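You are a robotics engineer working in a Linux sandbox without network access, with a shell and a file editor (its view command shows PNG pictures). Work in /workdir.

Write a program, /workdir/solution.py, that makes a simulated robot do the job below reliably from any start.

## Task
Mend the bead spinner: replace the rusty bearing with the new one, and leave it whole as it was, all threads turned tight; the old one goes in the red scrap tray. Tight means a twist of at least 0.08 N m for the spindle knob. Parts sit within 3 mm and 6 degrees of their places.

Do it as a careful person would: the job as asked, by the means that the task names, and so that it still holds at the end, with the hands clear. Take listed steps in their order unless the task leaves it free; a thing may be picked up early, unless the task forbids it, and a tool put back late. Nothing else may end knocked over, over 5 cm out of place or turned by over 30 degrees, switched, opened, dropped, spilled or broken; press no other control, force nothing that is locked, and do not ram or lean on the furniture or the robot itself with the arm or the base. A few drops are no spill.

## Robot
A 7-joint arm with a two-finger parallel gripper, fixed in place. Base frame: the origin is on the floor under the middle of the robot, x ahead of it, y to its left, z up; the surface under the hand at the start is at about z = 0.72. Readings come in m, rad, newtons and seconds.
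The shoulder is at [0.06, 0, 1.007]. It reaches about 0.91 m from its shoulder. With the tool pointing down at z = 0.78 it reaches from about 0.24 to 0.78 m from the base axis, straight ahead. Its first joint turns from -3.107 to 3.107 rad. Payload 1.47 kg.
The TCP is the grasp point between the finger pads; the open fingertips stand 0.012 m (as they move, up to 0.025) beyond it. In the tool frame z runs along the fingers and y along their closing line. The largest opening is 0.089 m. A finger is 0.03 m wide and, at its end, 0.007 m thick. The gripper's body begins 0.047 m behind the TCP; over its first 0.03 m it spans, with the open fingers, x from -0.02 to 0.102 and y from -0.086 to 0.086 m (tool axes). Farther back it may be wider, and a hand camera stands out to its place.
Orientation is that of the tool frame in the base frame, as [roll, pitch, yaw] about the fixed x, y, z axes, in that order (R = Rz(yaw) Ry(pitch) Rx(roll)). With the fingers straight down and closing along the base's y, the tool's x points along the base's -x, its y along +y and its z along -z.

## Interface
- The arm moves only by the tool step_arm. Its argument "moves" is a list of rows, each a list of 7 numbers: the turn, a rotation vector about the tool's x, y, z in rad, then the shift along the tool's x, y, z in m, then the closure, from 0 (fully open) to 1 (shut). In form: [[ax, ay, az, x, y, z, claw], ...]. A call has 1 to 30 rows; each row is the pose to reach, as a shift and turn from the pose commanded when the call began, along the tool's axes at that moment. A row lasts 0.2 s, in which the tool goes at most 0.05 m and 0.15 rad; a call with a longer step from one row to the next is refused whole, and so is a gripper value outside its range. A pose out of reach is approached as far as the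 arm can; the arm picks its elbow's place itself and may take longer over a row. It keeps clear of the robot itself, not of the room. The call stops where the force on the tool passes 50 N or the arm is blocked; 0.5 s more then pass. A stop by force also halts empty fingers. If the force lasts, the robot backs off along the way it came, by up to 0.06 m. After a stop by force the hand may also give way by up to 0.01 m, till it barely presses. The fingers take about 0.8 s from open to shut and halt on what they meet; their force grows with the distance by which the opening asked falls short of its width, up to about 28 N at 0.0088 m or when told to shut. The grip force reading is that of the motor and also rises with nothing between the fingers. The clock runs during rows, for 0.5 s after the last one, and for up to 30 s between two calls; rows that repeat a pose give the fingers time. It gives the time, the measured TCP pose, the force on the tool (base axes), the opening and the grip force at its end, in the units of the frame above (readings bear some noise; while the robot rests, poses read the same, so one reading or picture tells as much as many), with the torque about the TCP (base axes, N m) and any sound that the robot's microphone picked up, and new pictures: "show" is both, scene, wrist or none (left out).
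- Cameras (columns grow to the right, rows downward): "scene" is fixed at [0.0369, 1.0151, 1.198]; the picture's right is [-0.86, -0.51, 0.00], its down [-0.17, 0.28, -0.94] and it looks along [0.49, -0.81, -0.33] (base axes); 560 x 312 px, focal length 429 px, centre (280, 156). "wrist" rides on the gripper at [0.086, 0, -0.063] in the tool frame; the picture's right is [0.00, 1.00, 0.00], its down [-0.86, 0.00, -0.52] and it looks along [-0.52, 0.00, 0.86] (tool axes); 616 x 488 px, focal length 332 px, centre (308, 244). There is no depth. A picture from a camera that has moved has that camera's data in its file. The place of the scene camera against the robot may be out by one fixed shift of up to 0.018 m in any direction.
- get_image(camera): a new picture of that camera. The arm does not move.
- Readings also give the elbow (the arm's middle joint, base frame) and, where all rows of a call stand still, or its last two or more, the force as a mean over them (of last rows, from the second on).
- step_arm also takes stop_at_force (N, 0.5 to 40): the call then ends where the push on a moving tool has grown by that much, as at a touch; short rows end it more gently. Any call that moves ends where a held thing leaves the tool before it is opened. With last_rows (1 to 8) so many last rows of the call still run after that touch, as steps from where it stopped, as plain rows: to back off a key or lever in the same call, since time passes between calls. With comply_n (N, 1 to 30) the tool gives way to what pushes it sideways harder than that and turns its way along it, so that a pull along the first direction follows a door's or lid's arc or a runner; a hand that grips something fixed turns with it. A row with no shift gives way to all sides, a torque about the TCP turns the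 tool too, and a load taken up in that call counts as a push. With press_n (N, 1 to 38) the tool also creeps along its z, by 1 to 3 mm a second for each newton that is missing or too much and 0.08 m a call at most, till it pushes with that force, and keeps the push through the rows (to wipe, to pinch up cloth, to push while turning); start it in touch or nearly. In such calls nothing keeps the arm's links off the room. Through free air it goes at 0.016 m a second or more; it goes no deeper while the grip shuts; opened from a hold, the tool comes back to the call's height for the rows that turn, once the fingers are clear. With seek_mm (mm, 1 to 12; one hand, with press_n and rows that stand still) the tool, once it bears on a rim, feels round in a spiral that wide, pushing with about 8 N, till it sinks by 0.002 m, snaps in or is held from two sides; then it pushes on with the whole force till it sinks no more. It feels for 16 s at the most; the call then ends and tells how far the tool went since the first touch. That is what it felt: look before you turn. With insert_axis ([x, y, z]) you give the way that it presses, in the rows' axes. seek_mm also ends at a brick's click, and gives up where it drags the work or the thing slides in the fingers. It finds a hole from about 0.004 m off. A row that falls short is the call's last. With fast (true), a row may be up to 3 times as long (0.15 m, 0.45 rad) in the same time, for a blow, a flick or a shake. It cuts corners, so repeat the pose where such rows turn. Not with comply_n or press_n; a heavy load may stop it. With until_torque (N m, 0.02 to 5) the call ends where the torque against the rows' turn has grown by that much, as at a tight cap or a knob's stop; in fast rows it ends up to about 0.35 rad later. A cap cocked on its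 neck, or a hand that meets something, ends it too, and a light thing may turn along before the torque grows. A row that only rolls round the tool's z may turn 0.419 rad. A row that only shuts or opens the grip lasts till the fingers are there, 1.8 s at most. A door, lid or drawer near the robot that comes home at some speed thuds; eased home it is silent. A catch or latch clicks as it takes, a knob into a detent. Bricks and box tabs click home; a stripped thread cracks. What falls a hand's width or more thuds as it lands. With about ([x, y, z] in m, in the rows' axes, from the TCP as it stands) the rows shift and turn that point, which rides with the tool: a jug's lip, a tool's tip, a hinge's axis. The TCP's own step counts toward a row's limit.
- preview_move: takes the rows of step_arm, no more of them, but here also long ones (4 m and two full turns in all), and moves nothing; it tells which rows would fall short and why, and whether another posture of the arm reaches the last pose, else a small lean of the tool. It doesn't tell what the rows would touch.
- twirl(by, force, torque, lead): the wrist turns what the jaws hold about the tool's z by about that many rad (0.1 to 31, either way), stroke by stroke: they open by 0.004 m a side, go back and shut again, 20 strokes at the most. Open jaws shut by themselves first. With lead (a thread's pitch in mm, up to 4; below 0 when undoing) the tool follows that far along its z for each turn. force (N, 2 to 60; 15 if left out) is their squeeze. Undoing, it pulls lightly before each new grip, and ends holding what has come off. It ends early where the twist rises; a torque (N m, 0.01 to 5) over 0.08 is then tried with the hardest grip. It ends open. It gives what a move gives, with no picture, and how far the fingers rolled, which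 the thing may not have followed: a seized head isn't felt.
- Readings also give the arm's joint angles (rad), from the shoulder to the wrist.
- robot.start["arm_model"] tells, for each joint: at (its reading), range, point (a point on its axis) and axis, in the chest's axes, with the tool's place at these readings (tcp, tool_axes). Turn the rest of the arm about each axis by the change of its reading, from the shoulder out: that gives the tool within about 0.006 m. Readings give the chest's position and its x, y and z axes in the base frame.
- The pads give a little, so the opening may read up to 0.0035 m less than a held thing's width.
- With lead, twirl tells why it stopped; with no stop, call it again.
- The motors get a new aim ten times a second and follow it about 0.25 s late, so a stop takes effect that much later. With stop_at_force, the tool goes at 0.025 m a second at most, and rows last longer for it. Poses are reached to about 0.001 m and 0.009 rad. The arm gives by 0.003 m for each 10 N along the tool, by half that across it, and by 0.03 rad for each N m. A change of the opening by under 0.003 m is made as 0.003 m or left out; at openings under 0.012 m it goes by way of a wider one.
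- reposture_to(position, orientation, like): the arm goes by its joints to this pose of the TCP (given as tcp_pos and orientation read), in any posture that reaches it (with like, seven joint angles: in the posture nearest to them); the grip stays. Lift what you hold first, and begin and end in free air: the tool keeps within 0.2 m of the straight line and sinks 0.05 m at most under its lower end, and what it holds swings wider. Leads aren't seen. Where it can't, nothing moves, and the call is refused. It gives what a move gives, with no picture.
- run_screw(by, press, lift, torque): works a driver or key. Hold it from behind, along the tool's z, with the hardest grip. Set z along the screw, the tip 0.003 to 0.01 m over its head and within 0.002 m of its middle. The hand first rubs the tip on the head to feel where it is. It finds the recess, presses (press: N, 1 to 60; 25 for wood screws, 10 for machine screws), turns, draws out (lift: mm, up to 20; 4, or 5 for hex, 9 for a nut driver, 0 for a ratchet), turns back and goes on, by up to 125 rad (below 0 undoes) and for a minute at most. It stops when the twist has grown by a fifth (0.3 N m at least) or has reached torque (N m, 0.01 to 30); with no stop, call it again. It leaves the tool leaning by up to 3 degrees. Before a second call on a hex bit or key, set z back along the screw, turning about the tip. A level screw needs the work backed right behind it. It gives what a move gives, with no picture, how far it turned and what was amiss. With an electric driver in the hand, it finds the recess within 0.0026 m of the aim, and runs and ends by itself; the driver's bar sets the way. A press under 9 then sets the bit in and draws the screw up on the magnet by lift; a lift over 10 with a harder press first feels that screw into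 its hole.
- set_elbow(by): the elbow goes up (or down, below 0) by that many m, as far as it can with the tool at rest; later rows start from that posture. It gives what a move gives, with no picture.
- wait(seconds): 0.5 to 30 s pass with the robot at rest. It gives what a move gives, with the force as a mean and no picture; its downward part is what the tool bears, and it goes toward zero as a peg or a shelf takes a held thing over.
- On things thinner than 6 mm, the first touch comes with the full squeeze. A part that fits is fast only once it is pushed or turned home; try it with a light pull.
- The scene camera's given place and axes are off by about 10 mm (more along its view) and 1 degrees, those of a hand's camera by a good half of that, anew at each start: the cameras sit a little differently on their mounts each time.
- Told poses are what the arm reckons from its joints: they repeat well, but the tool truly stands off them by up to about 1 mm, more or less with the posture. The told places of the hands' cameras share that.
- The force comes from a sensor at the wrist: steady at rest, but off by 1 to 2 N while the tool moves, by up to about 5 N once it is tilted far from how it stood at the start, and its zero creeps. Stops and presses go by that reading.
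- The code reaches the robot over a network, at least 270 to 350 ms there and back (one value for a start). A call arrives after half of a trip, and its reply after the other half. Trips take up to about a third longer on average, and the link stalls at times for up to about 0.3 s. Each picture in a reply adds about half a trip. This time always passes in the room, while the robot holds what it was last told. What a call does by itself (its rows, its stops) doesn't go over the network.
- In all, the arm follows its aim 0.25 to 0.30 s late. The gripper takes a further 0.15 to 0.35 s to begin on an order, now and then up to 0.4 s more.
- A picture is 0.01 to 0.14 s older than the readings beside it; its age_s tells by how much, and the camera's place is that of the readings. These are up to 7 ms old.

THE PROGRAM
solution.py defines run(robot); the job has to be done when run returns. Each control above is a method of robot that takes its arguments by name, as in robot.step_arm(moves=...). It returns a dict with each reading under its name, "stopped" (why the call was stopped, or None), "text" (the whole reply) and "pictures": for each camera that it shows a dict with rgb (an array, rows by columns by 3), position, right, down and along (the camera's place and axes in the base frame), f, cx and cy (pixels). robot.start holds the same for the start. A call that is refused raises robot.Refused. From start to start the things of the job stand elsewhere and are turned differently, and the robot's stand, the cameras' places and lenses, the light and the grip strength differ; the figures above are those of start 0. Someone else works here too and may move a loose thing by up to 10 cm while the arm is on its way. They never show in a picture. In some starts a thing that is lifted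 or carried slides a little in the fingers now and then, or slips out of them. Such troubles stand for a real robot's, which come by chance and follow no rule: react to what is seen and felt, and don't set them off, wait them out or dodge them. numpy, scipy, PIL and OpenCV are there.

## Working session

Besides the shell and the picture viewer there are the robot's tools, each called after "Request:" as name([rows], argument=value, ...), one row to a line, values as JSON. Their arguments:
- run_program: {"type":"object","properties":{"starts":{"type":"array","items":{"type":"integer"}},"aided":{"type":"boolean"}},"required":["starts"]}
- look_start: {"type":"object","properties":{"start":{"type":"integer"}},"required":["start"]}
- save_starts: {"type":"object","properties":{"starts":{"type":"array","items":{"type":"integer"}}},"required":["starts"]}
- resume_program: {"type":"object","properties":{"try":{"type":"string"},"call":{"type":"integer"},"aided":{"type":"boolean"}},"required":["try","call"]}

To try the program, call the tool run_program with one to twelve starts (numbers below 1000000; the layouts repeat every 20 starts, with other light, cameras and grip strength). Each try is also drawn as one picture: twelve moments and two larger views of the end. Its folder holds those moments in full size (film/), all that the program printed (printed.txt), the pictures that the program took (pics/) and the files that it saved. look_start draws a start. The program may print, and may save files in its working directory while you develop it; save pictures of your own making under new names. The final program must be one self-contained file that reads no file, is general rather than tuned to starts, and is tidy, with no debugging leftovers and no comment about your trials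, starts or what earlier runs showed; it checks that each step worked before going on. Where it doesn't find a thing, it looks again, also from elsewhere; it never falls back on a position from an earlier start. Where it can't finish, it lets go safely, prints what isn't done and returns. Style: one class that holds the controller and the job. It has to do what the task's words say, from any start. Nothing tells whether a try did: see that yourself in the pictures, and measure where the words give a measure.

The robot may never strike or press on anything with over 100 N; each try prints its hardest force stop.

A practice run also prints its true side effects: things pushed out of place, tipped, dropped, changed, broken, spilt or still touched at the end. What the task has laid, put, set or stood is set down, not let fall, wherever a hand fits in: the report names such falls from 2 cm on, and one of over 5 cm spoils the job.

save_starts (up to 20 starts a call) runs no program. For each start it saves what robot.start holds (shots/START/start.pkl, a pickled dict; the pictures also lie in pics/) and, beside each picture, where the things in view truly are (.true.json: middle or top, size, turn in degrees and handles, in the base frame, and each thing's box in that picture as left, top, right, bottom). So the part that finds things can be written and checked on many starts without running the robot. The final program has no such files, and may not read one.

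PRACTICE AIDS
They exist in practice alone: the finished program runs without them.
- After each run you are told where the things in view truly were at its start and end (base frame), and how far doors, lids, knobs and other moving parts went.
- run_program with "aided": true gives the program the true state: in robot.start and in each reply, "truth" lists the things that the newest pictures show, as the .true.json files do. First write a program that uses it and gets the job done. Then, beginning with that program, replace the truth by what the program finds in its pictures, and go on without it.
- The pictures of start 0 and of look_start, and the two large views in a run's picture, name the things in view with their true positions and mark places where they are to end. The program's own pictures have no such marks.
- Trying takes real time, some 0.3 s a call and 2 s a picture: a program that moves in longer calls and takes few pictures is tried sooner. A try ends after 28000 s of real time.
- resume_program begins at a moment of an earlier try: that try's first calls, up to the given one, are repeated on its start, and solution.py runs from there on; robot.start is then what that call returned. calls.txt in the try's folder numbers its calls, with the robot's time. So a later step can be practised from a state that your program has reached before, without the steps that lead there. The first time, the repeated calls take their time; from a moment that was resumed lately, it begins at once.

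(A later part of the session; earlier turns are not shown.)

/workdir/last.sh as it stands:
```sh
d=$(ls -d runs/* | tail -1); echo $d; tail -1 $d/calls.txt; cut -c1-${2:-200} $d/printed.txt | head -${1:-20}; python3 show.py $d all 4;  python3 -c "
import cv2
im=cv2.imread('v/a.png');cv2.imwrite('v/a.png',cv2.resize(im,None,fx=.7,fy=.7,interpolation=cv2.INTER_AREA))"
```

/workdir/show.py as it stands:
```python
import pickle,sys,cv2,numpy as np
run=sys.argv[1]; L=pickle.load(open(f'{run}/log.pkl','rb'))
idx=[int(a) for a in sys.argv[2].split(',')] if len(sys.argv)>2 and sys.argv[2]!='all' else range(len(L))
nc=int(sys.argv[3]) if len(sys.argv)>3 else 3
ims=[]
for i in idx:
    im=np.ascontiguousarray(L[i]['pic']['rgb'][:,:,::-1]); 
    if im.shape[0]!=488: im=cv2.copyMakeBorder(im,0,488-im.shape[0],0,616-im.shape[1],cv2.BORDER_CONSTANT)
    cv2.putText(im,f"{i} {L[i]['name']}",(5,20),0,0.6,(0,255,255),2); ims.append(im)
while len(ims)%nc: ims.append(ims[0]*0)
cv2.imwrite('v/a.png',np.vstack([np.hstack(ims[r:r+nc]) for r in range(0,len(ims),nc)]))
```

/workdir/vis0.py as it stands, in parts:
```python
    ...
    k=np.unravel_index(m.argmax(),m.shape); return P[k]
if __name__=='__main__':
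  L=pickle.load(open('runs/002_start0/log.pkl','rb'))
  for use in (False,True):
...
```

Request:
run_program(starts=[1,6,12,18], aided=true)

```text
start 1: the program ran to its end; ended at 43 s after 28 calls; force stops 0; side effects: none; picture: runs/013_start1/film.png
truly, at the start (base frame, m): new bearing middle [0.305, 0.304, 0.753], turned -90.0 degrees; spinner bowl middle [0.435, 0.164, 0.806], turned -90.0 degrees; twirl grip middle [0.435, 0.164, 0.842], turned -90.0 degrees; spindle knob middle [0.435, 0.164, 0.867], turned -90.0 degrees; red scrap tray top [0.445, 0.364, 0.748], turned 90.0 degrees; spinner foot middle [0.435, 0.164, 0.806], turned -90.0 degrees; bead spinner project board middle [0.385, 0.164, 0.737], turned -90.0 degrees
truly, at the end (base frame, m): new bearing middle [0.305, 0.304, 0.753], turned -90.0 degrees; spinner bowl middle [0.435, 0.164, 0.806], turned -90.0 degrees; twirl grip middle [0.435, 0.164, 0.842], turned -90.0 degrees; spindle knob middle [0.435, 0.164, 0.867], turned -90.0 degrees; red scrap tray top [0.445, 0.364, 0.748], turned 90.0 degrees; red scrap tray middle [0.445, 0.364, 0.756], turned -90.0 degrees; bead spinner project board middle [0.385, 0.164, 0.737], turned -90.0 degrees; spinner foot middle [0.435, 0.164, 0.806], turned -90.0 degrees; bead spinner leaflet middle [0.707, 0.212, 0.853], turned -89.0 degrees
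S [0.435 0.164 0.   ]
repo t 1.8 p [0.3594 0.1642 1.0862] o [3.142, -0.347, -3.142] F [ 0.3 -0.1 -0.4] T [0.02, 0.05, 0.01] w 0.0888 0.1 stop  []
[0.3591 0.164  1.0869] [0.813, -0.206, -0.365, 1.88, 0.082, 1.768, -2.67]
c0 err [-0.0006  0.0001  0.0005] [0.532, -0.77, -0.529, 2.7, -0.326, 1.358, -2.866] None 4.9
c1 err [-0.0007 -0.0009  0.0002] [0.456, -0.684, -0.635, 2.972, -0.541, 0.833, -2.817] None 7.2
c2 err [0.0009 0.0002 0.0001] [0.614, -0.143, -1.005, 2.595, 0.194, 1.042, -2.639] None 10.6
c3 err [-0.0008  0.0004  0.0005] [0.375, -0.695, -0.033, 2.831, -0.187, 1.056, -1.122] None 13.8
c4 err [-0.0002 -0.001  -0.0008] [0.054, -0.585, -0.096, 2.908, -0.072, 0.822, -0.517] None 17.0
c5 err [0.0093 0.0027 0.0012] [0.735, -2.012, -1.187, 3.161, -1.379, 1.751, 0.579] None 20.1
stop err [-0.0007  0.0008  0.0004] [1.665, -1.609, -1.306, 2.431, -1.091, 1.321, -0.609] None 30.8
[2.927, -0.782, -1.613, 2.327, -1.232, 1.534, -0.461]

start 6: the program ran to its end; ended at 41 s after 28 calls; force stops 0; side effects: none; picture: runs/013_start6/film.png
truly, at the start (base frame, m): new bearing middle [0.355, 0.404, 0.753], turned -90.0 degrees; spinner bowl middle [0.485, 0.264, 0.806], turned -90.0 degrees; twirl grip middle [0.485, 0.264, 0.842], turned -90.0 degrees; spindle knob middle [0.485, 0.264, 0.867], turned -90.0 degrees; red scrap tray top [0.495, 0.464, 0.748], turned 90.0 degrees
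truly, at the end (base frame, m): new bearing middle [0.355, 0.404, 0.753], turned -90.0 degrees; spinner bowl middle [0.485, 0.264, 0.806], turned -90.0 degrees; twirl grip middle [0.485, 0.264, 0.842], turned -90.0 degrees; spindle knob middle [0.485, 0.264, 0.867], turned -90.0 degrees; red scrap tray top [0.495, 0.464, 0.748], turned 90.0 degrees; red scrap tray middle [0.495, 0.464, 0.756], turned -90.0 degrees; spinner foot middle [0.485, 0.264, 0.806], turned -90.0 degrees; bead spinner project board middle [0.435, 0.264, 0.737], turned -90.0 degrees; bead spinner leaflet middle [0.737, 0.306, 0.853], turned -97.0 degrees
S [0.485 0.264 0.   ]
repo t 2.1 p [0.4093 0.2638 1.0873] o [3.14, -0.349, -3.14] F [-0.2  0.  -0.3] T [0.0, 0.0, 0.0] w 0.0888 0.0 stop  []
[0.4091 0.264  1.0869] [0.548, 0.12, -0.009, 1.532, 0.182, 1.789, -2.592]
c0 err [-0.001 -0.    -0.   ] [0.408, -0.422, -0.141, 2.548, 0.0, 1.206, -2.857] None 4.9
c1 err [0.0007 0.0004 0.0006] [0.398, -0.319, -0.127, 2.803, -0.068, 0.654, -2.81] None 7.0
c2 err [ 0.0002 -0.0006 -0.0005] [0.272, -0.005, -0.347, 2.522, 0.471, 0.993, -2.545] None 10.3
c3 err [-0.0002  0.0003  0.0006] [0.316, -0.325, 0.241, 2.559, -0.063, 0.974, -0.995] None 13.1
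c4 err [-0.0005 -0.0003 -0.0005] [0.113, -0.325, 0.183, 2.716, 0.093, 0.747, -0.328] None 16.4
c5 err [-0.0002 -0.0003 -0.0003] [0.86, -0.902, -0.705, 3.084, -1.129, 0.721, 1.124] None 20.4
stop err [-0.0001 -0.0007 -0.0002] [1.958, -0.885, -1.536, 2.285, -0.571, 0.75, -0.838] None 30.4
[3.058, -1.176, -1.576, 1.899, -1.312, 1.672, -0.197]

start 12: the program ran to its end; ended at 44 s after 28 calls; force stops 0; side effects: none; picture: runs/013_start12/film.png
truly, at the start (base frame, m): new bearing middle [0.405, 0.454, 0.753], turned -90.0 degrees; spinner bowl middle [0.535, 0.314, 0.806], turned -90.0 degrees; twirl grip middle [0.535, 0.314, 0.842], turned -90.0 degrees; spindle knob middle [0.535, 0.314, 0.867], turned -90.0 degrees; red scrap tray top [0.545, 0.514, 0.748], turned 90.0 degrees
truly, at the end (base frame, m): new bearing middle [0.405, 0.454, 0.753], turned -90.0 degrees; spinner bowl middle [0.535, 0.314, 0.806], turned -90.0 degrees; twirl grip middle [0.535, 0.314, 0.842], turned -90.0 degrees; spindle knob middle [0.535, 0.314, 0.867], turned -90.0 degrees; red scrap tray top [0.545, 0.514, 0.748], turned 90.0 degrees; red scrap tray middle [0.545, 0.514, 0.756], turned -90.0 degrees; bead spinner project board middle [0.485, 0.314, 0.737], turned -90.0 degrees; spinner foot middle [0.535, 0.314, 0.806], turned -90.0 degrees; bead spinner leaflet middle [0.781, 0.302, 0.853], turned -91.0 degrees
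S [0.535 0.314 0.   ]
repo t 3.0 p [0.4586 0.3143 1.0867] o [3.142, -0.345, -3.138] F [-0.2 -0.1 -0.2] T [0.02, -0.02, -0.01] w 0.0888 0.0 stop  []
[0.4591 0.314  1.0869] [0.36, 0.412, 0.305, 1.157, 0.091, 1.868, -2.473]
c0 err [-0.0007  0.      0.0005] [0.164, -0.197, 0.176, 2.349, 0.11, 1.18, -2.857] None 6.6
c1 err [-0.0007  0.0001  0.0004] [0.171, -0.101, 0.208, 2.592, 0.03, 0.649, -2.787] None 8.8
c2 err [ 0.0008 -0.0002 -0.0007] [0.007, 0.14, 0.045, 2.347, 0.52, 0.986, -2.45] None 12.3
c3 err [-0.0012  0.0004  0.0006] [0.218, -0.084, 0.379, 2.325, -0.117, 0.981, -0.909] None 15.3
c4 err [ 0.0004 -0.0007 -0.0005] [0.089, -0.101, 0.286, 2.501, 0.047, 0.738, -0.201] None 18.8
c5 err [-0.0001 -0.0006 -0.0003] [0.031, -0.457, 0.511, 2.955, 0.089, 0.241, 0.449] None 21.6
stop err [ 0.0004 -0.0004  0.0004] [-0.079, 0.23, 0.476, 2.053, 0.592, 0.759, -1.611] None 32.2
[0.812, 0.616, 0.38, 1.67, -0.834, 1.196, -0.908]

start 18: the program ran to its end; ended at 49 s after 28 calls; force stops 0; side effects: none; picture: runs/013_start18/film.png
truly, at the start (base frame, m): new bearing middle [0.355, 0.454, 0.753], turned -90.0 degrees; spinner bowl middle [0.485, 0.314, 0.806], turned -90.0 degrees; twirl grip middle [0.485, 0.314, 0.842], turned -90.0 degrees; spindle knob middle [0.485, 0.314, 0.867], turned -90.0 degrees; red scrap tray top [0.495, 0.514, 0.748], turned 90.0 degrees; bracelet box middle [0.375, -0.297, 0.733], turned -89.0 degrees
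truly, at the end (base frame, m): new bearing middle [0.355, 0.454, 0.753], turned -90.0 degrees; spinner bowl middle [0.485, 0.314, 0.806], turned -90.0 degrees; twirl grip middle [0.485, 0.314, 0.842], turned -90.0 degrees; spindle knob middle [0.485, 0.314, 0.867], turned -90.0 degrees; red scrap tray top [0.495, 0.514, 0.748], turned 90.0 degrees; red scrap tray middle [0.495, 0.514, 0.756], turned -90.0 degrees; bead spinner project board middle [0.435, 0.314, 0.737], turned -90.0 degrees; spinner foot middle [0.485, 0.314, 0.806], turned -90.0 degrees; bead spinner leaflet middle [0.772, 0.364, 0.853], turned -94.0 degrees
S [0.485 0.314 0.   ]
repo t 6.2 p [0.4088 0.3139 1.0874] o [-3.14, -0.349, -3.14] F [-0.1 -0.3  0.2] T [0.03, -0.02, 0.0] w 0.0888 0.0 stop  []
[0.4091 0.314  1.0869] [0.621, 0.223, -0.002, 1.401, 0.204, 1.801, -2.505]
c0 err [-0.0007  0.0006 -0.001 ] [0.503, -0.36, -0.098, 2.506, 0.056, 1.176, -2.754] None 9.4
c1 err [-0.     -0.0006  0.    ] [0.489, -0.25, -0.063, 2.742, -0.031, 0.653, -2.69] None 11.7
c2 err [ 0.0007 -0.0001  0.    ] [0.354, -0.01, -0.286, 2.534, 0.543, 0.944, -2.468] None 15.4
c3 err [0.0002 0.0003 0.0011] [0.412, -0.218, 0.255, 2.457, -0.077, 0.984, -0.866] None 18.6
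c4 err [-0.0006 -0.0002 -0.0007] [0.237, -0.253, 0.197, 2.651, 0.075, 0.749, -0.169] None 22.2
c5 err [-0.0001 -0.0002 -0.0007] [0.222, -0.682, 0.487, 3.087, 0.175, 0.354, 0.503] None 25.2
stop err [ 0.0005 -0.0005  0.0002] [0.194, 0.073, 0.227, 2.22, 0.723, 0.754, -1.667] None 36.3
[0.925, 0.524, 0.319, 1.805, -0.794, 1.136, -0.887]
```

```bash
cd /workdir; bash last.sh 0 420
```

```text
runs/013_start6
28 41.1 s step_arm
```

View /workdir/v/a.png

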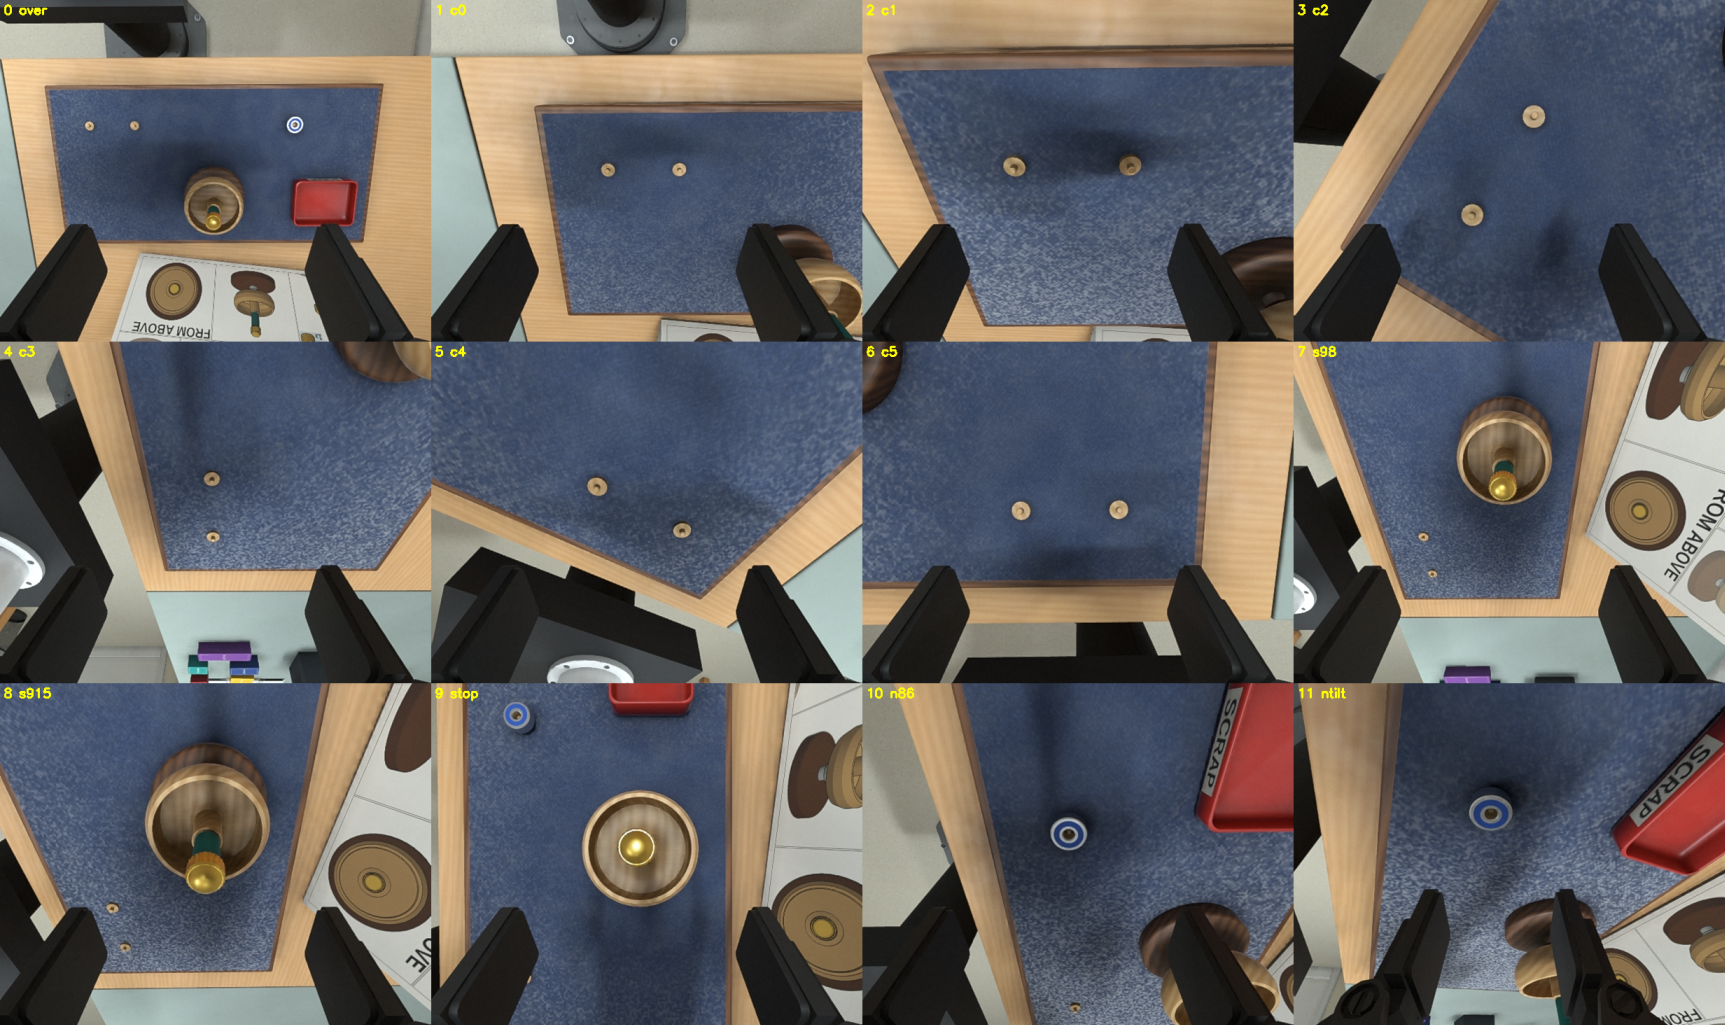

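```bash
cd /workdir
cat > vis.py <<'E'
import math, pickle
from types import SimpleNamespace as NS
import cv2, numpy as np
from scipy.ndimage import gaussian_filter1d, map_coordinates
from scipy.optimize import least_squares
from scipy.spatial.transform import Rotation
np.set_printoptions(precision=4,suppress=True,linewidth=170)
UP=np.array([0,0,1.])
class V:
    def __init__(s):
        s.eye=np.array([0.0858,0,-0.0622]); s.gaze=Rotation.from_euler('xyz',[-0.544,0,np.pi/2]).as_matrix()
    def view(s,e):
        p=e['pic']; r,g,b=np.moveaxis(p['rgb'].astype(np.float32),2,0)
        return NS(pos=e['p'],rot=e['R'],f=p['f'],mid=np.array([p['cx'],p['cy']])-.5,rgb=p['rgb'],name=e['name'],w=e['w'],
          maps=dict(red=r/100,warm=(r-b)/(r+b+20),blue=(b-r)/100,green=(g-r)/(g+r+10),yellow=(g-b)/(g+b+20)))
    def project(s,v,P):
        X=((np.asarray(P)-v.pos)@v.rot-s.eye)@s.gaze
        return X[...,:2]/np.maximum(X[...,2:],1e-3)*v.f+v.mid
    def on_plane(s,v,uv,z):
        d=(np.asarray(uv,float)-v.mid)/v.f
        ray=np.concatenate([d,np.ones_like(d[...,:1])],-1)@(v.rot@s.gaze).T; o=v.pos+v.rot@s.eye
        return o+ray*((z-o[2])/ray[...,2:])
    def sample(s,img,uv): return map_coordinates(img,[uv[...,1],uv[...,0]],order=1,mode='nearest')
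    def hull(s,v,profile,pose):
        a=np.linspace(0,2*np.pi,72,endpoint=False)
        L=np.concatenate([np.c_[r*np.cos(a),r*np.sin(a),z+0*a] for r,z in profile])
        uv=s.project(v,pose[0]+L@pose[1].T)
        k=cv2.convexHull(uv.astype(np.float32),returnPoints=False)[:,0]
        return L[k],uv[k]
    def edges(s,v,solids,chan,pose,reach):
        H=[s.hull(v,p,pose) for p in solids]; out=[]
        for i,(L,uv) in enumerate(H):
            L=np.r_[L,L[:1]];uv=np.r_[uv,uv[:1]]
            t=np.r_[0,np.cumsum(np.linalg.norm(np.diff(uv,axis=0),axis=1))]; u=np.linspace(0,t[-1],int(np.clip(t[-1]/3,32,150)),endpoint=False)
            P=np.stack([np.interp(u,t,c) for c in L.T],1); q=s.project(v,pose[0]+P@pose[1].T)
            T=np.roll(q,-1,0)-np.roll(q,1,0); T/=np.linalg.norm(T,axis=1,keepdims=True)+1e-9; n=np.c_[T[:,1],-T[:,0]]
            ok=(q>4).all(1)&(q<np.array(v.rgb.shape[1::-1])-5).all(1)
            for j,(_,o) in enumerate(H):
                if j!=i: ok&=np.array([cv2.pointPolygonTest(o.astype(np.float32),(float(x),float(y)),True)<-2 for x,y in q])
            out.append((P[ok],q[ok],n[ok],T[ok]))
        P,q,n,T=map(np.concatenate,zip(*out))
        d=np.arange(-reach-3,reach+3.01,.5)
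        line=q[:,None]+n[:,None]*d[None,:,None]
        prof=sum(s.sample(v.maps[chan],line+T[:,None]*k) for k in (-1,0,1))/3
        g=-gaussian_filter1d(prof,2,axis=1,order=1)*2
        k=g[:,6:-6].argmax(1)+6; i=np.arange(len(k)); a,b,c=g[i,k-1],g[i,k],g[i,k+1]
        off=d[k]+.5*np.clip(.5*(a-c)/np.minimum(a-2*b+c,-1e-9),-1,1)
        return NS(P=P,n=n,at=q+n*off[:,None],strength=b,off=off)
    def fit(s,views,solids,chan,place,x0,reach=(8,4,2.5),need=0.03):
        x=np.array(x0,float)
        for w in reach:
            E=[s.edges(v,solids,chan,place(x),w) for v in views]
            def res(x,weighted=True):
                o,R=place(x)
                return np.concatenate([((s.project(v,o+e.P@R.T)-e.at)*e.n).sum(1)*(np.clip(e.strength/need/2,0,1) if weighted else 1) for v,e in zip(views,E)])
            if sum(len(e.P) for e in E)<10: return x,0,9
            x=least_squares(res,x,loss='cauchy',f_scale=w/5,x_scale=.001,max_nfev=20).x
        r=res(x,False); st=np.concatenate([e.strength for e in E]); good=(abs(r)<1)&(st>need)
        s.last=(E,r)
        return x,good.mean(),(r[good].mean() if good.any() else 9)
    def spot(s,v,chan,c,r,span):
        g=np.arange(-span-2*r,span+2*r,0.001); X,Y=np.meshgrid(g,g); P=np.stack([X+c[0],Y+c[1],0*X+c[2]],-1)
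        m=s.sample(v.maps[chan],s.project(v,P)); m=cv2.GaussianBlur(m,(0,0),r*600)-cv2.GaussianBlur(m,(0,0),r*1500)
        m[np.hypot(X,Y)>span]=-9
        return P[np.unravel_index(m.argmax(),m.shape)]
    def calibrate(s,obs,pts):
        eye,gaze=s.eye,s.gaze
        def res(x):
            s.eye=eye+x[:3]; s.gaze=gaze@Rotation.from_rotvec(x[3:6]).as_matrix(); P=x[6:].reshape(-1,3)
            return np.concatenate([s.project(v,P[j])-uv for v,j,uv in obs])
        r=least_squares(res,np.r_[np.zeros(6),np.ravel(pts)],x_scale=.01,loss='soft_l1',f_scale=.5); res(r.x)
        return r.x[6:].reshape(-1,3),np.sqrt((r.fun**2).mean()),r.x[:6]
def level(z): return lambda x:(np.r_[x[:2],z],np.eye(3))
def pegobs(c,views,pegs,span=.02):
    obs=[]
    for v in views:
        for j,p in enumerate(pegs):
            uv=c.project(v,p)
            if not(20<uv[0]<596 and 15<uv[1]<(300 if abs(uv[0]-308)>100 else 400)): continue
            q=c.spot(v,'warm',p,.008,span)
            x,sup,b=c.fit([v],[[(.0078,0)]],'red',level(p[2]),q[:2],reach=(4,2),need=.05)
            if sup>.7: obs.append((v,j,c.project(v,np.r_[x,p[2]])))
    return obs
SS={1:(.435,.164),6:(.485,.264),12:(.535,.314),18:(.485,.314),0:(.485,.264)}
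def load(st):
    c=V(); S=np.r_[SS[st],0]
    L=sum([pickle.load(open(f'runs/{r}/log.pkl','rb')) for r in ([f'013_start{st}'] if st else ['002_start0','004_start0','005_start0','006_start0','007_start0'])],[])
    return c,S,[c.view(e) for e in L],[S+[-.13,-.14,.748],S+[-.13,-.22,.748]]
if __name__=='__main__':
    for st in (1,6,12,18):
        c,S,W,pegs=load(st); obs=pegobs(c,W,pegs)
        print(st,[(v.name,j) for v,j,_ in obs])
        for sub in (None,['over','c0','c1','c2','c3','c4'],['over','c1','c2','c3'],['over','c1','c2','c3','s98','s915'],['over','c1','c2','c4','s98','s915']):
            k=V(); P,rms,x=k.calibrate([o for o in obs if sub is None or o[0].name in sub],pegs)
            print('  ',round(rms,2),x[:3]*1000,np.degrees(x[3:]).round(2),((P-pegs)*1000).round(2).ravel())
E
python3 vis.py
```

```text
1 [('over', 0), ('over', 1), ('c0', 0), ('c0', 1), ('c3', 0), ('c3', 1), ('s98', 0), ('ntilt', 0)]
   0.11 [ -0.9081   1.9923 -13.0292] [0.77 0.2  0.1 ] [0.26 0.17 2.98 0.62 0.56 2.72]
   0.0 [ -5.7791 -27.6812  97.1403] [ 0.99  2.36 -4.6 ] [ -22.18  -19.26 -104.63  -14.92  -17.91 -105.13]
   0.0 [ 1.3869  1.4442 -1.8001] [0.04 0.19 0.12] [-0.2   1.61 -1.13  0.12  2.36 -2.23]
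   0.0 [ 1.9521  1.7026 -3.7036] [0.03 0.12 0.19] [-0.21  0.21 -2.88 -0.02  0.87 -2.7 ]
   0.0 [ 0.1414  1.866  -1.0455] [0.01 0.03 0.  ] [ 1.13  0.85 -1.29  1.55  2.21 -1.13]
6 [('over', 0), ('over', 1), ('c0', 0), ('c0', 1), ('c1', 0), ('c1', 1), ('c2', 0), ('c2', 1), ('c3', 0), ('c3', 1), ('c4', 0), ('c4', 1), ('c5', 0), ('c5', 1), ('s98', 0)]
   0.67 [-5.6787  4.8028  5.3598] [-0.08 -0.21  0.23] [-0.19  0.55  0.41  0.01  0.29  0.5 ]
   0.47 [-6.0123  5.0986  5.7465] [-0.14 -0.36  0.47] [ 0.    0.08  0.9  -0.23  0.19  1.02]
   0.24 [-4.9598  5.02    6.924 ] [-0.56 -0.62  1.25] [-0.35 -0.44  1.52 -1.83  0.33  2.11]
   0.51 [-6.0313  4.6356  6.0827] [-0.05 -0.29  0.29] [-0.51  0.18  0.7  -0.55  0.43  1.1 ]
   0.41 [-5.4855  4.4786  5.1639] [-0.09 -0.15  0.24] [-0.23  0.64  0.19 -0.05  0.12  0.32]
12 [('over', 0), ('over', 1), ('c0', 0), ('c0', 1), ('c3', 0), ('c3', 1), ('c4', 0), ('c4', 1), ('c5', 0), ('c5', 1), ('s98', 0), ('ntilt', 0)]
   0.19 [ 4.4385  0.6866 -5.9751] [0.02 0.06 0.06] [-0.81  0.5  -0.31 -1.1   0.36  0.02]
   0.15 [ 4.9608  0.4515 -7.1932] [-0.02  0.14  0.08] [-0.67  0.64  0.4  -1.01  0.56  0.99]
   0.0 [ 2.522   0.8354 -0.6107] [ 0.05 -0.05 -0.01] [-1.12  1.3  -0.13 -1.3   1.63 -1.11]
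   0.0 [ 3.3926  1.1935 -2.9209] [ 0.02 -0.1   0.02] [-0.98 -0.1  -1.86 -1.24  0.14 -1.38]
   0.0 [ 3.6209  0.7438 -7.6555] [0.18 0.04 0.31] [-1.41  0.19  0.04 -2.02  0.29  0.74]
18 [('over', 0), ('over', 1), ('c0', 0), ('c0', 1), ('c3', 0), ('c3', 1), ('c4', 1), ('c5', 0), ('c5', 1), ('s98', 0)]
   0.25 [-2.7692 -1.9066 10.7299] [ 0.11 -0.26  1.07] [-0.26 -0.34 -0.01 -0.7  -0.15  0.  ]
   0.04 [-3.3799 -1.1371  7.9315] [ 0.18 -0.41  1.21] [ 0.36 -0.32  2.69 -0.47 -0.09  3.27]
   0.0 [ 2.1854 -2.6021  1.6243] [-0.    0.34  0.18] [ 1.57 -1.4  -2.24  2.45 -0.26  3.75]
   0.0 [-3.6976 -4.5651  7.8081] [0.57 0.13 0.84] [-1.08 -1.18 -0.95 -1.04 -0.7   0.57]
   0.0 [ 2.9396 -0.2665 -0.8072] [ 0.12 -0.13  0.3 ] [ 0.17 -0.69  6.55  1.01 -4.47  1.77]
```

```bash
cd /workdir && ls && cat lib0.py && cat vis.py
```

```text
crop.py
e1.py
e2.py
e3.py
e4.py
e5.py
e6.py
e7.py
e8.py
last.sh
lib0.py
lst.py
mont.py
pics
runs
shots
show.py
solution.py
start0
v
vis.py
vis0.py
import math, pickle, time
import numpy as np, cv2
from scipy.spatial.transform import Rotation as Rot
np.set_printoptions(precision=4, suppress=True, linewidth=160)
DOWN = np.array([[-1., 0, 0], [0, 1, 0], [0, 0, -1]])
def att(yaw=0., tilt=0.):
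    return Rot.from_euler('z', yaw).as_matrix() @ Rot.from_euler('y', -tilt).as_matrix() @ DOWN
class B:
    def __init__(s, robot):
        s.r = robot; s.claw = 0.; s.log = []; s.take(robot.start)
    def take(s, d):
        s.d = d
        if 'tcp_pos' in d:
            s.p = np.array(d['tcp_pos']); s.R = Rot.from_euler('xyz', d['orientation']).as_matrix()
            s.F = np.array(d['ft_force']); s.w = d['grip_width']
        return d
    def say(s, tag):
        d = s.d
        print(tag, 't', d['time_s'], 'p', s.p, 'o', d['orientation'], 'F', s.F, 'T', d['torque'], 'w', s.w, d['grip_force'], 'stop', (d['stopped'] or '')[:60], [l for l in d['text'].split('\n') if 'sound' in l or 'hear' in l])
    def go(s, p=None, R=None, step=0.04, hold=1, **kw):
        p = s.p if p is None else np.array(p, float); R = s.R if R is None else R
        for _ in range(10):
            dp = s.R.T @ (p - s.p); rv = Rot.from_matrix(s.R.T @ R).as_rotvec()
            n = max(1, math.ceil(np.linalg.norm(dp) / step), math.ceil(np.linalg.norm(rv) / 0.13))
            m = min(n, 30 - hold)
            rows = [[*(rv * k / n), *(dp * k / n), s.claw] for k in range(1, m + 1)]
            rows += [rows[-1]] * hold
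            s.take(s.r.step_arm(moves=[[float(v) for v in r] for r in rows], **kw))
            if m == n or s.d['stopped']: break
        return s.d
    def grip(s, claw, n=1):
        s.claw = claw
        return s.take(s.r.step_arm(moves=[[0, 0, 0, 0, 0, 0, claw]] * n))
    def snap(s, name, cam='wrist'):
        d = s.r.get_image(camera=cam)
        pic = d['pictures'][cam]
        s.log.append(dict(name=name, cam=cam, pic=pic, p=s.p.copy(), R=s.R.copy(), w=s.w, truth=d.get('truth')))
        pickle.dump(s.log, open('log.pkl', 'wb'))
        return pic
    def aim(s, target, R, dist):
        cam = np.array([0.086, 0, -0.063]); along = np.array([-0.518, 0, 0.855])
        return np.array(target) - R @ (cam + along * dist)
    def truth(s, *names):
        d = s.r.get_image(camera='scene'); d2 = s.r.get_image(camera='wrist')
        T = {}
        for o in (d.get('truth') or []) + (d2.get('truth') or []):
            if 'centre' in o: T[o['name']] = o
        for n in names:
            print('   TRUTH', n, {k: T[n][k] for k in ('centre', 'yaw', 'tilt', 'foot_top_z')} if n in T else None)
        s.log.append(dict(name=names[0], cam='wrist', pic=d2['pictures']['wrist'], p=s.p.copy(), R=s.R.copy(), w=s.w, truth=d2.get('truth')))
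        pickle.dump(s.log, open('log.pkl', 'wb'))
        return T
    def text(s):
        print('   TEXT', [l for l in s.d['text'].split('\n') if not l.startswith(('chest', 'elbow', 'tcp_pos', 'orientation', 'time_s'))], [k for k in s.d if k not in ('stopped', 'text', 'time_s', 'tcp_pos', 'orientation', 'ft_force', 'mean force', 'torque', 'grip_width', 'grip_force', 'joint angles', 'elbow', 'chest position', 'chest axes', 'truth', 'pictures')])
    def down(s, dz, f=4, step=0.005, **kw):
        s.go(s.p + [0, 0, -dz], step=step, hold=0, stop_at_force=f, **kw)
    def over(s, p, R, step=0.04):
        s.go(p, R, step=step, hold=2); s.go(p, R, hold=1)
import math, pickle
from types import SimpleNamespace as NS
import cv2, numpy as np
from scipy.ndimage import gaussian_filter1d, map_coordinates
from scipy.optimize import least_squares
from scipy.spatial.transform import Rotation
np.set_printoptions(precision=4,suppress=True,linewidth=170)
UP=np.array([0,0,1.])
class V:
    def __init__(s):
        s.eye=np.array([0.0858,0,-0.0622]); s.gaze=Rotation.from_euler('xyz',[-0.544,0,np.pi/2]).as_matrix()
    def view(s,e):
        p=e['pic']; r,g,b=np.moveaxis(p['rgb'].astype(np.float32),2,0)
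        return NS(pos=e['p'],rot=e['R'],f=p['f'],mid=np.array([p['cx'],p['cy']])-.5,rgb=p['rgb'],name=e['name'],w=e['w'],
          maps=dict(red=r/100,warm=(r-b)/(r+b+20),blue=(b-r)/100,green=(g-r)/(g+r+10),yellow=(g-b)/(g+b+20)))
    def project(s,v,P):
        X=((np.asarray(P)-v.pos)@v.rot-s.eye)@s.gaze
        return X[...,:2]/np.maximum(X[...,2:],1e-3)*v.f+v.mid
    def on_plane(s,v,uv,z):
        d=(np.asarray(uv,float)-v.mid)/v.f
        ray=np.concatenate([d,np.ones_like(d[...,:1])],-1)@(v.rot@s.gaze).T; o=v.pos+v.rot@s.eye
        return o+ray*((z-o[2])/ray[...,2:])
    def sample(s,img,uv): return map_coordinates(img,[uv[...,1],uv[...,0]],order=1,mode='nearest')
    def hull(s,v,profile,pose):
        a=np.linspace(0,2*np.pi,72,endpoint=False)
        L=np.concatenate([np.c_[r*np.cos(a),r*np.sin(a),z+0*a] for r,z in profile])
        uv=s.project(v,pose[0]+L@pose[1].T)
        k=cv2.convexHull(uv.astype(np.float32),returnPoints=False)[:,0]
        return L[k],uv[k]
    def edges(s,v,solids,chan,pose,reach):
        H=[s.hull(v,p,pose) for p in solids]; out=[]
        for i,(L,uv) in enumerate(H):
            L=np.r_[L,L[:1]];uv=np.r_[uv,uv[:1]]
            t=np.r_[0,np.cumsum(np.linalg.norm(np.diff(uv,axis=0),axis=1))]; u=np.linspace(0,t[-1],int(np.clip(t[-1]/3,32,150)),endpoint=False)
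            P=np.stack([np.interp(u,t,c) for c in L.T],1); q=s.project(v,pose[0]+P@pose[1].T)
            T=np.roll(q,-1,0)-np.roll(q,1,0); T/=np.linalg.norm(T,axis=1,keepdims=True)+1e-9; n=np.c_[T[:,1],-T[:,0]]
            ok=(q>4).all(1)&(q<np.array(v.rgb.shape[1::-1])-5).all(1)
            for j,(_,o) in enumerate(H):
                if j!=i: ok&=np.array([cv2.pointPolygonTest(o.astype(np.float32),(float(x),float(y)),True)<-2 for x,y in q])
            out.append((P[ok],q[ok],n[ok],T[ok]))
        P,q,n,T=map(np.concatenate,zip(*out))
        d=np.arange(-reach-3,reach+3.01,.5)
        line=q[:,None]+n[:,None]*d[None,:,None]
        prof=sum(s.sample(v.maps[chan],line+T[:,None]*k) for k in (-1,0,1))/3
        g=-gaussian_filter1d(prof,2,axis=1,order=1)*2
        k=g[:,6:-6].argmax(1)+6; i=np.arange(len(k)); a,b,c=g[i,k-1],g[i,k],g[i,k+1]
        off=d[k]+.5*np.clip(.5*(a-c)/np.minimum(a-2*b+c,-1e-9),-1,1)
        return NS(P=P,n=n,at=q+n*off[:,None],strength=b,off=off)
    def fit(s,views,solids,chan,place,x0,reach=(8,4,2.5),need=0.03):
        x=np.array(x0,float)
        for w in reach:
            E=[s.edges(v,solids,chan,place(x),w) for v in views]
            def res(x,weighted=True):
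                o,R=place(x)
                return np.concatenate([((s.project(v,o+e.P@R.T)-e.at)*e.n).sum(1)*(np.clip(e.strength/need/2,0,1) if weighted else 1) for v,e in zip(views,E)])
            if sum(len(e.P) for e in E)<10: return x,0,9
            x=least_squares(res,x,loss='cauchy',f_scale=w/5,x_scale=.001,max_nfev=20).x
        r=res(x,False); st=np.concatenate([e.strength for e in E]); good=(abs(r)<1)&(st>need)
        s.last=(E,r)
        return x,good.mean(),(r[good].mean() if good.any() else 9)
    def spot(s,v,chan,c,r,span):
        g=np.arange(-span-2*r,span+2*r,0.001); X,Y=np.meshgrid(g,g); P=np.stack([X+c[0],Y+c[1],0*X+c[2]],-1)
        m=s.sample(v.maps[chan],s.project(v,P)); m=cv2.GaussianBlur(m,(0,0),r*600)-cv2.GaussianBlur(m,(0,0),r*1500)
        m[np.hypot(X,Y)>span]=-9
        return P[np.unravel_index(m.argmax(),m.shape)]
    def calibrate(s,obs,pts):
        eye,gaze=s.eye,s.gaze
        def res(x):
            s.eye=eye+x[:3]; s.gaze=gaze@Rotation.from_rotvec(x[3:6]).as_matrix(); P=x[6:].reshape(-1,3)
            return np.concatenate([s.project(v,P[j])-uv for v,j,uv in obs])
        r=least_squares(res,np.r_[np.zeros(6),np.ravel(pts)],x_scale=.01,loss='soft_l1',f_scale=.5); res(r.x)
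        return r.x[6:].reshape(-1,3),np.sqrt((r.fun**2).mean()),r.x[:6]
def level(z): return lambda x:(np.r_[x[:2],z],np.eye(3))
def pegobs(c,views,pegs,span=.02):
    obs=[]
    for v in views:
        for j,p in enumerate(pegs):
            uv=c.project(v,p)
            if not(20<uv[0]<596 and 15<uv[1]<(300 if abs(uv[0]-308)>100 else 400)): continue
            q=c.spot(v,'warm',p,.008,span)
            x,sup,b=c.fit([v],[[(.0078,0)]],'red',level(p[2]),q[:2],reach=(4,2),need=.05)
            if sup>.7: obs.append((v,j,c.project(v,np.r_[x,p[2]])))
    return obs
SS={1:(.435,.164),6:(.485,.264),12:(.535,.314),18:(.485,.314),0:(.485,.264)}
def load(st):
    c=V(); S=np.r_[SS[st],0]
    L=sum([pickle.load(open(f'runs/{r}/log.pkl','rb')) for r in ([f'013_start{st}'] if st else ['002_start0','004_start0','005_start0','006_start0','007_start0'])],[])
    return c,S,[c.view(e) for e in L],[S+[-.13,-.14,.748],S+[-.13,-.22,.748]]
if __name__=='__main__':
    for st in (1,6,12,18):
        c,S,W,pegs=load(st); obs=pegobs(c,W,pegs)
        print(st,[(v.name,j) for v,j,_ in obs])
        for sub in (None,['over','c0','c1','c2','c3','c4'],['over','c1','c2','c3'],['over','c1','c2','c3','s98','s915'],['over','c1','c2','c4','s98','s915']):
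            k=V(); P,rms,x=k.calibrate([o for o in obs if sub is None or o[0].name in sub],pegs)
            print('  ',round(rms,2),x[:3]*1000,np.degrees(x[3:]).round(2),((P-pegs)*1000).round(2).ravel())
```

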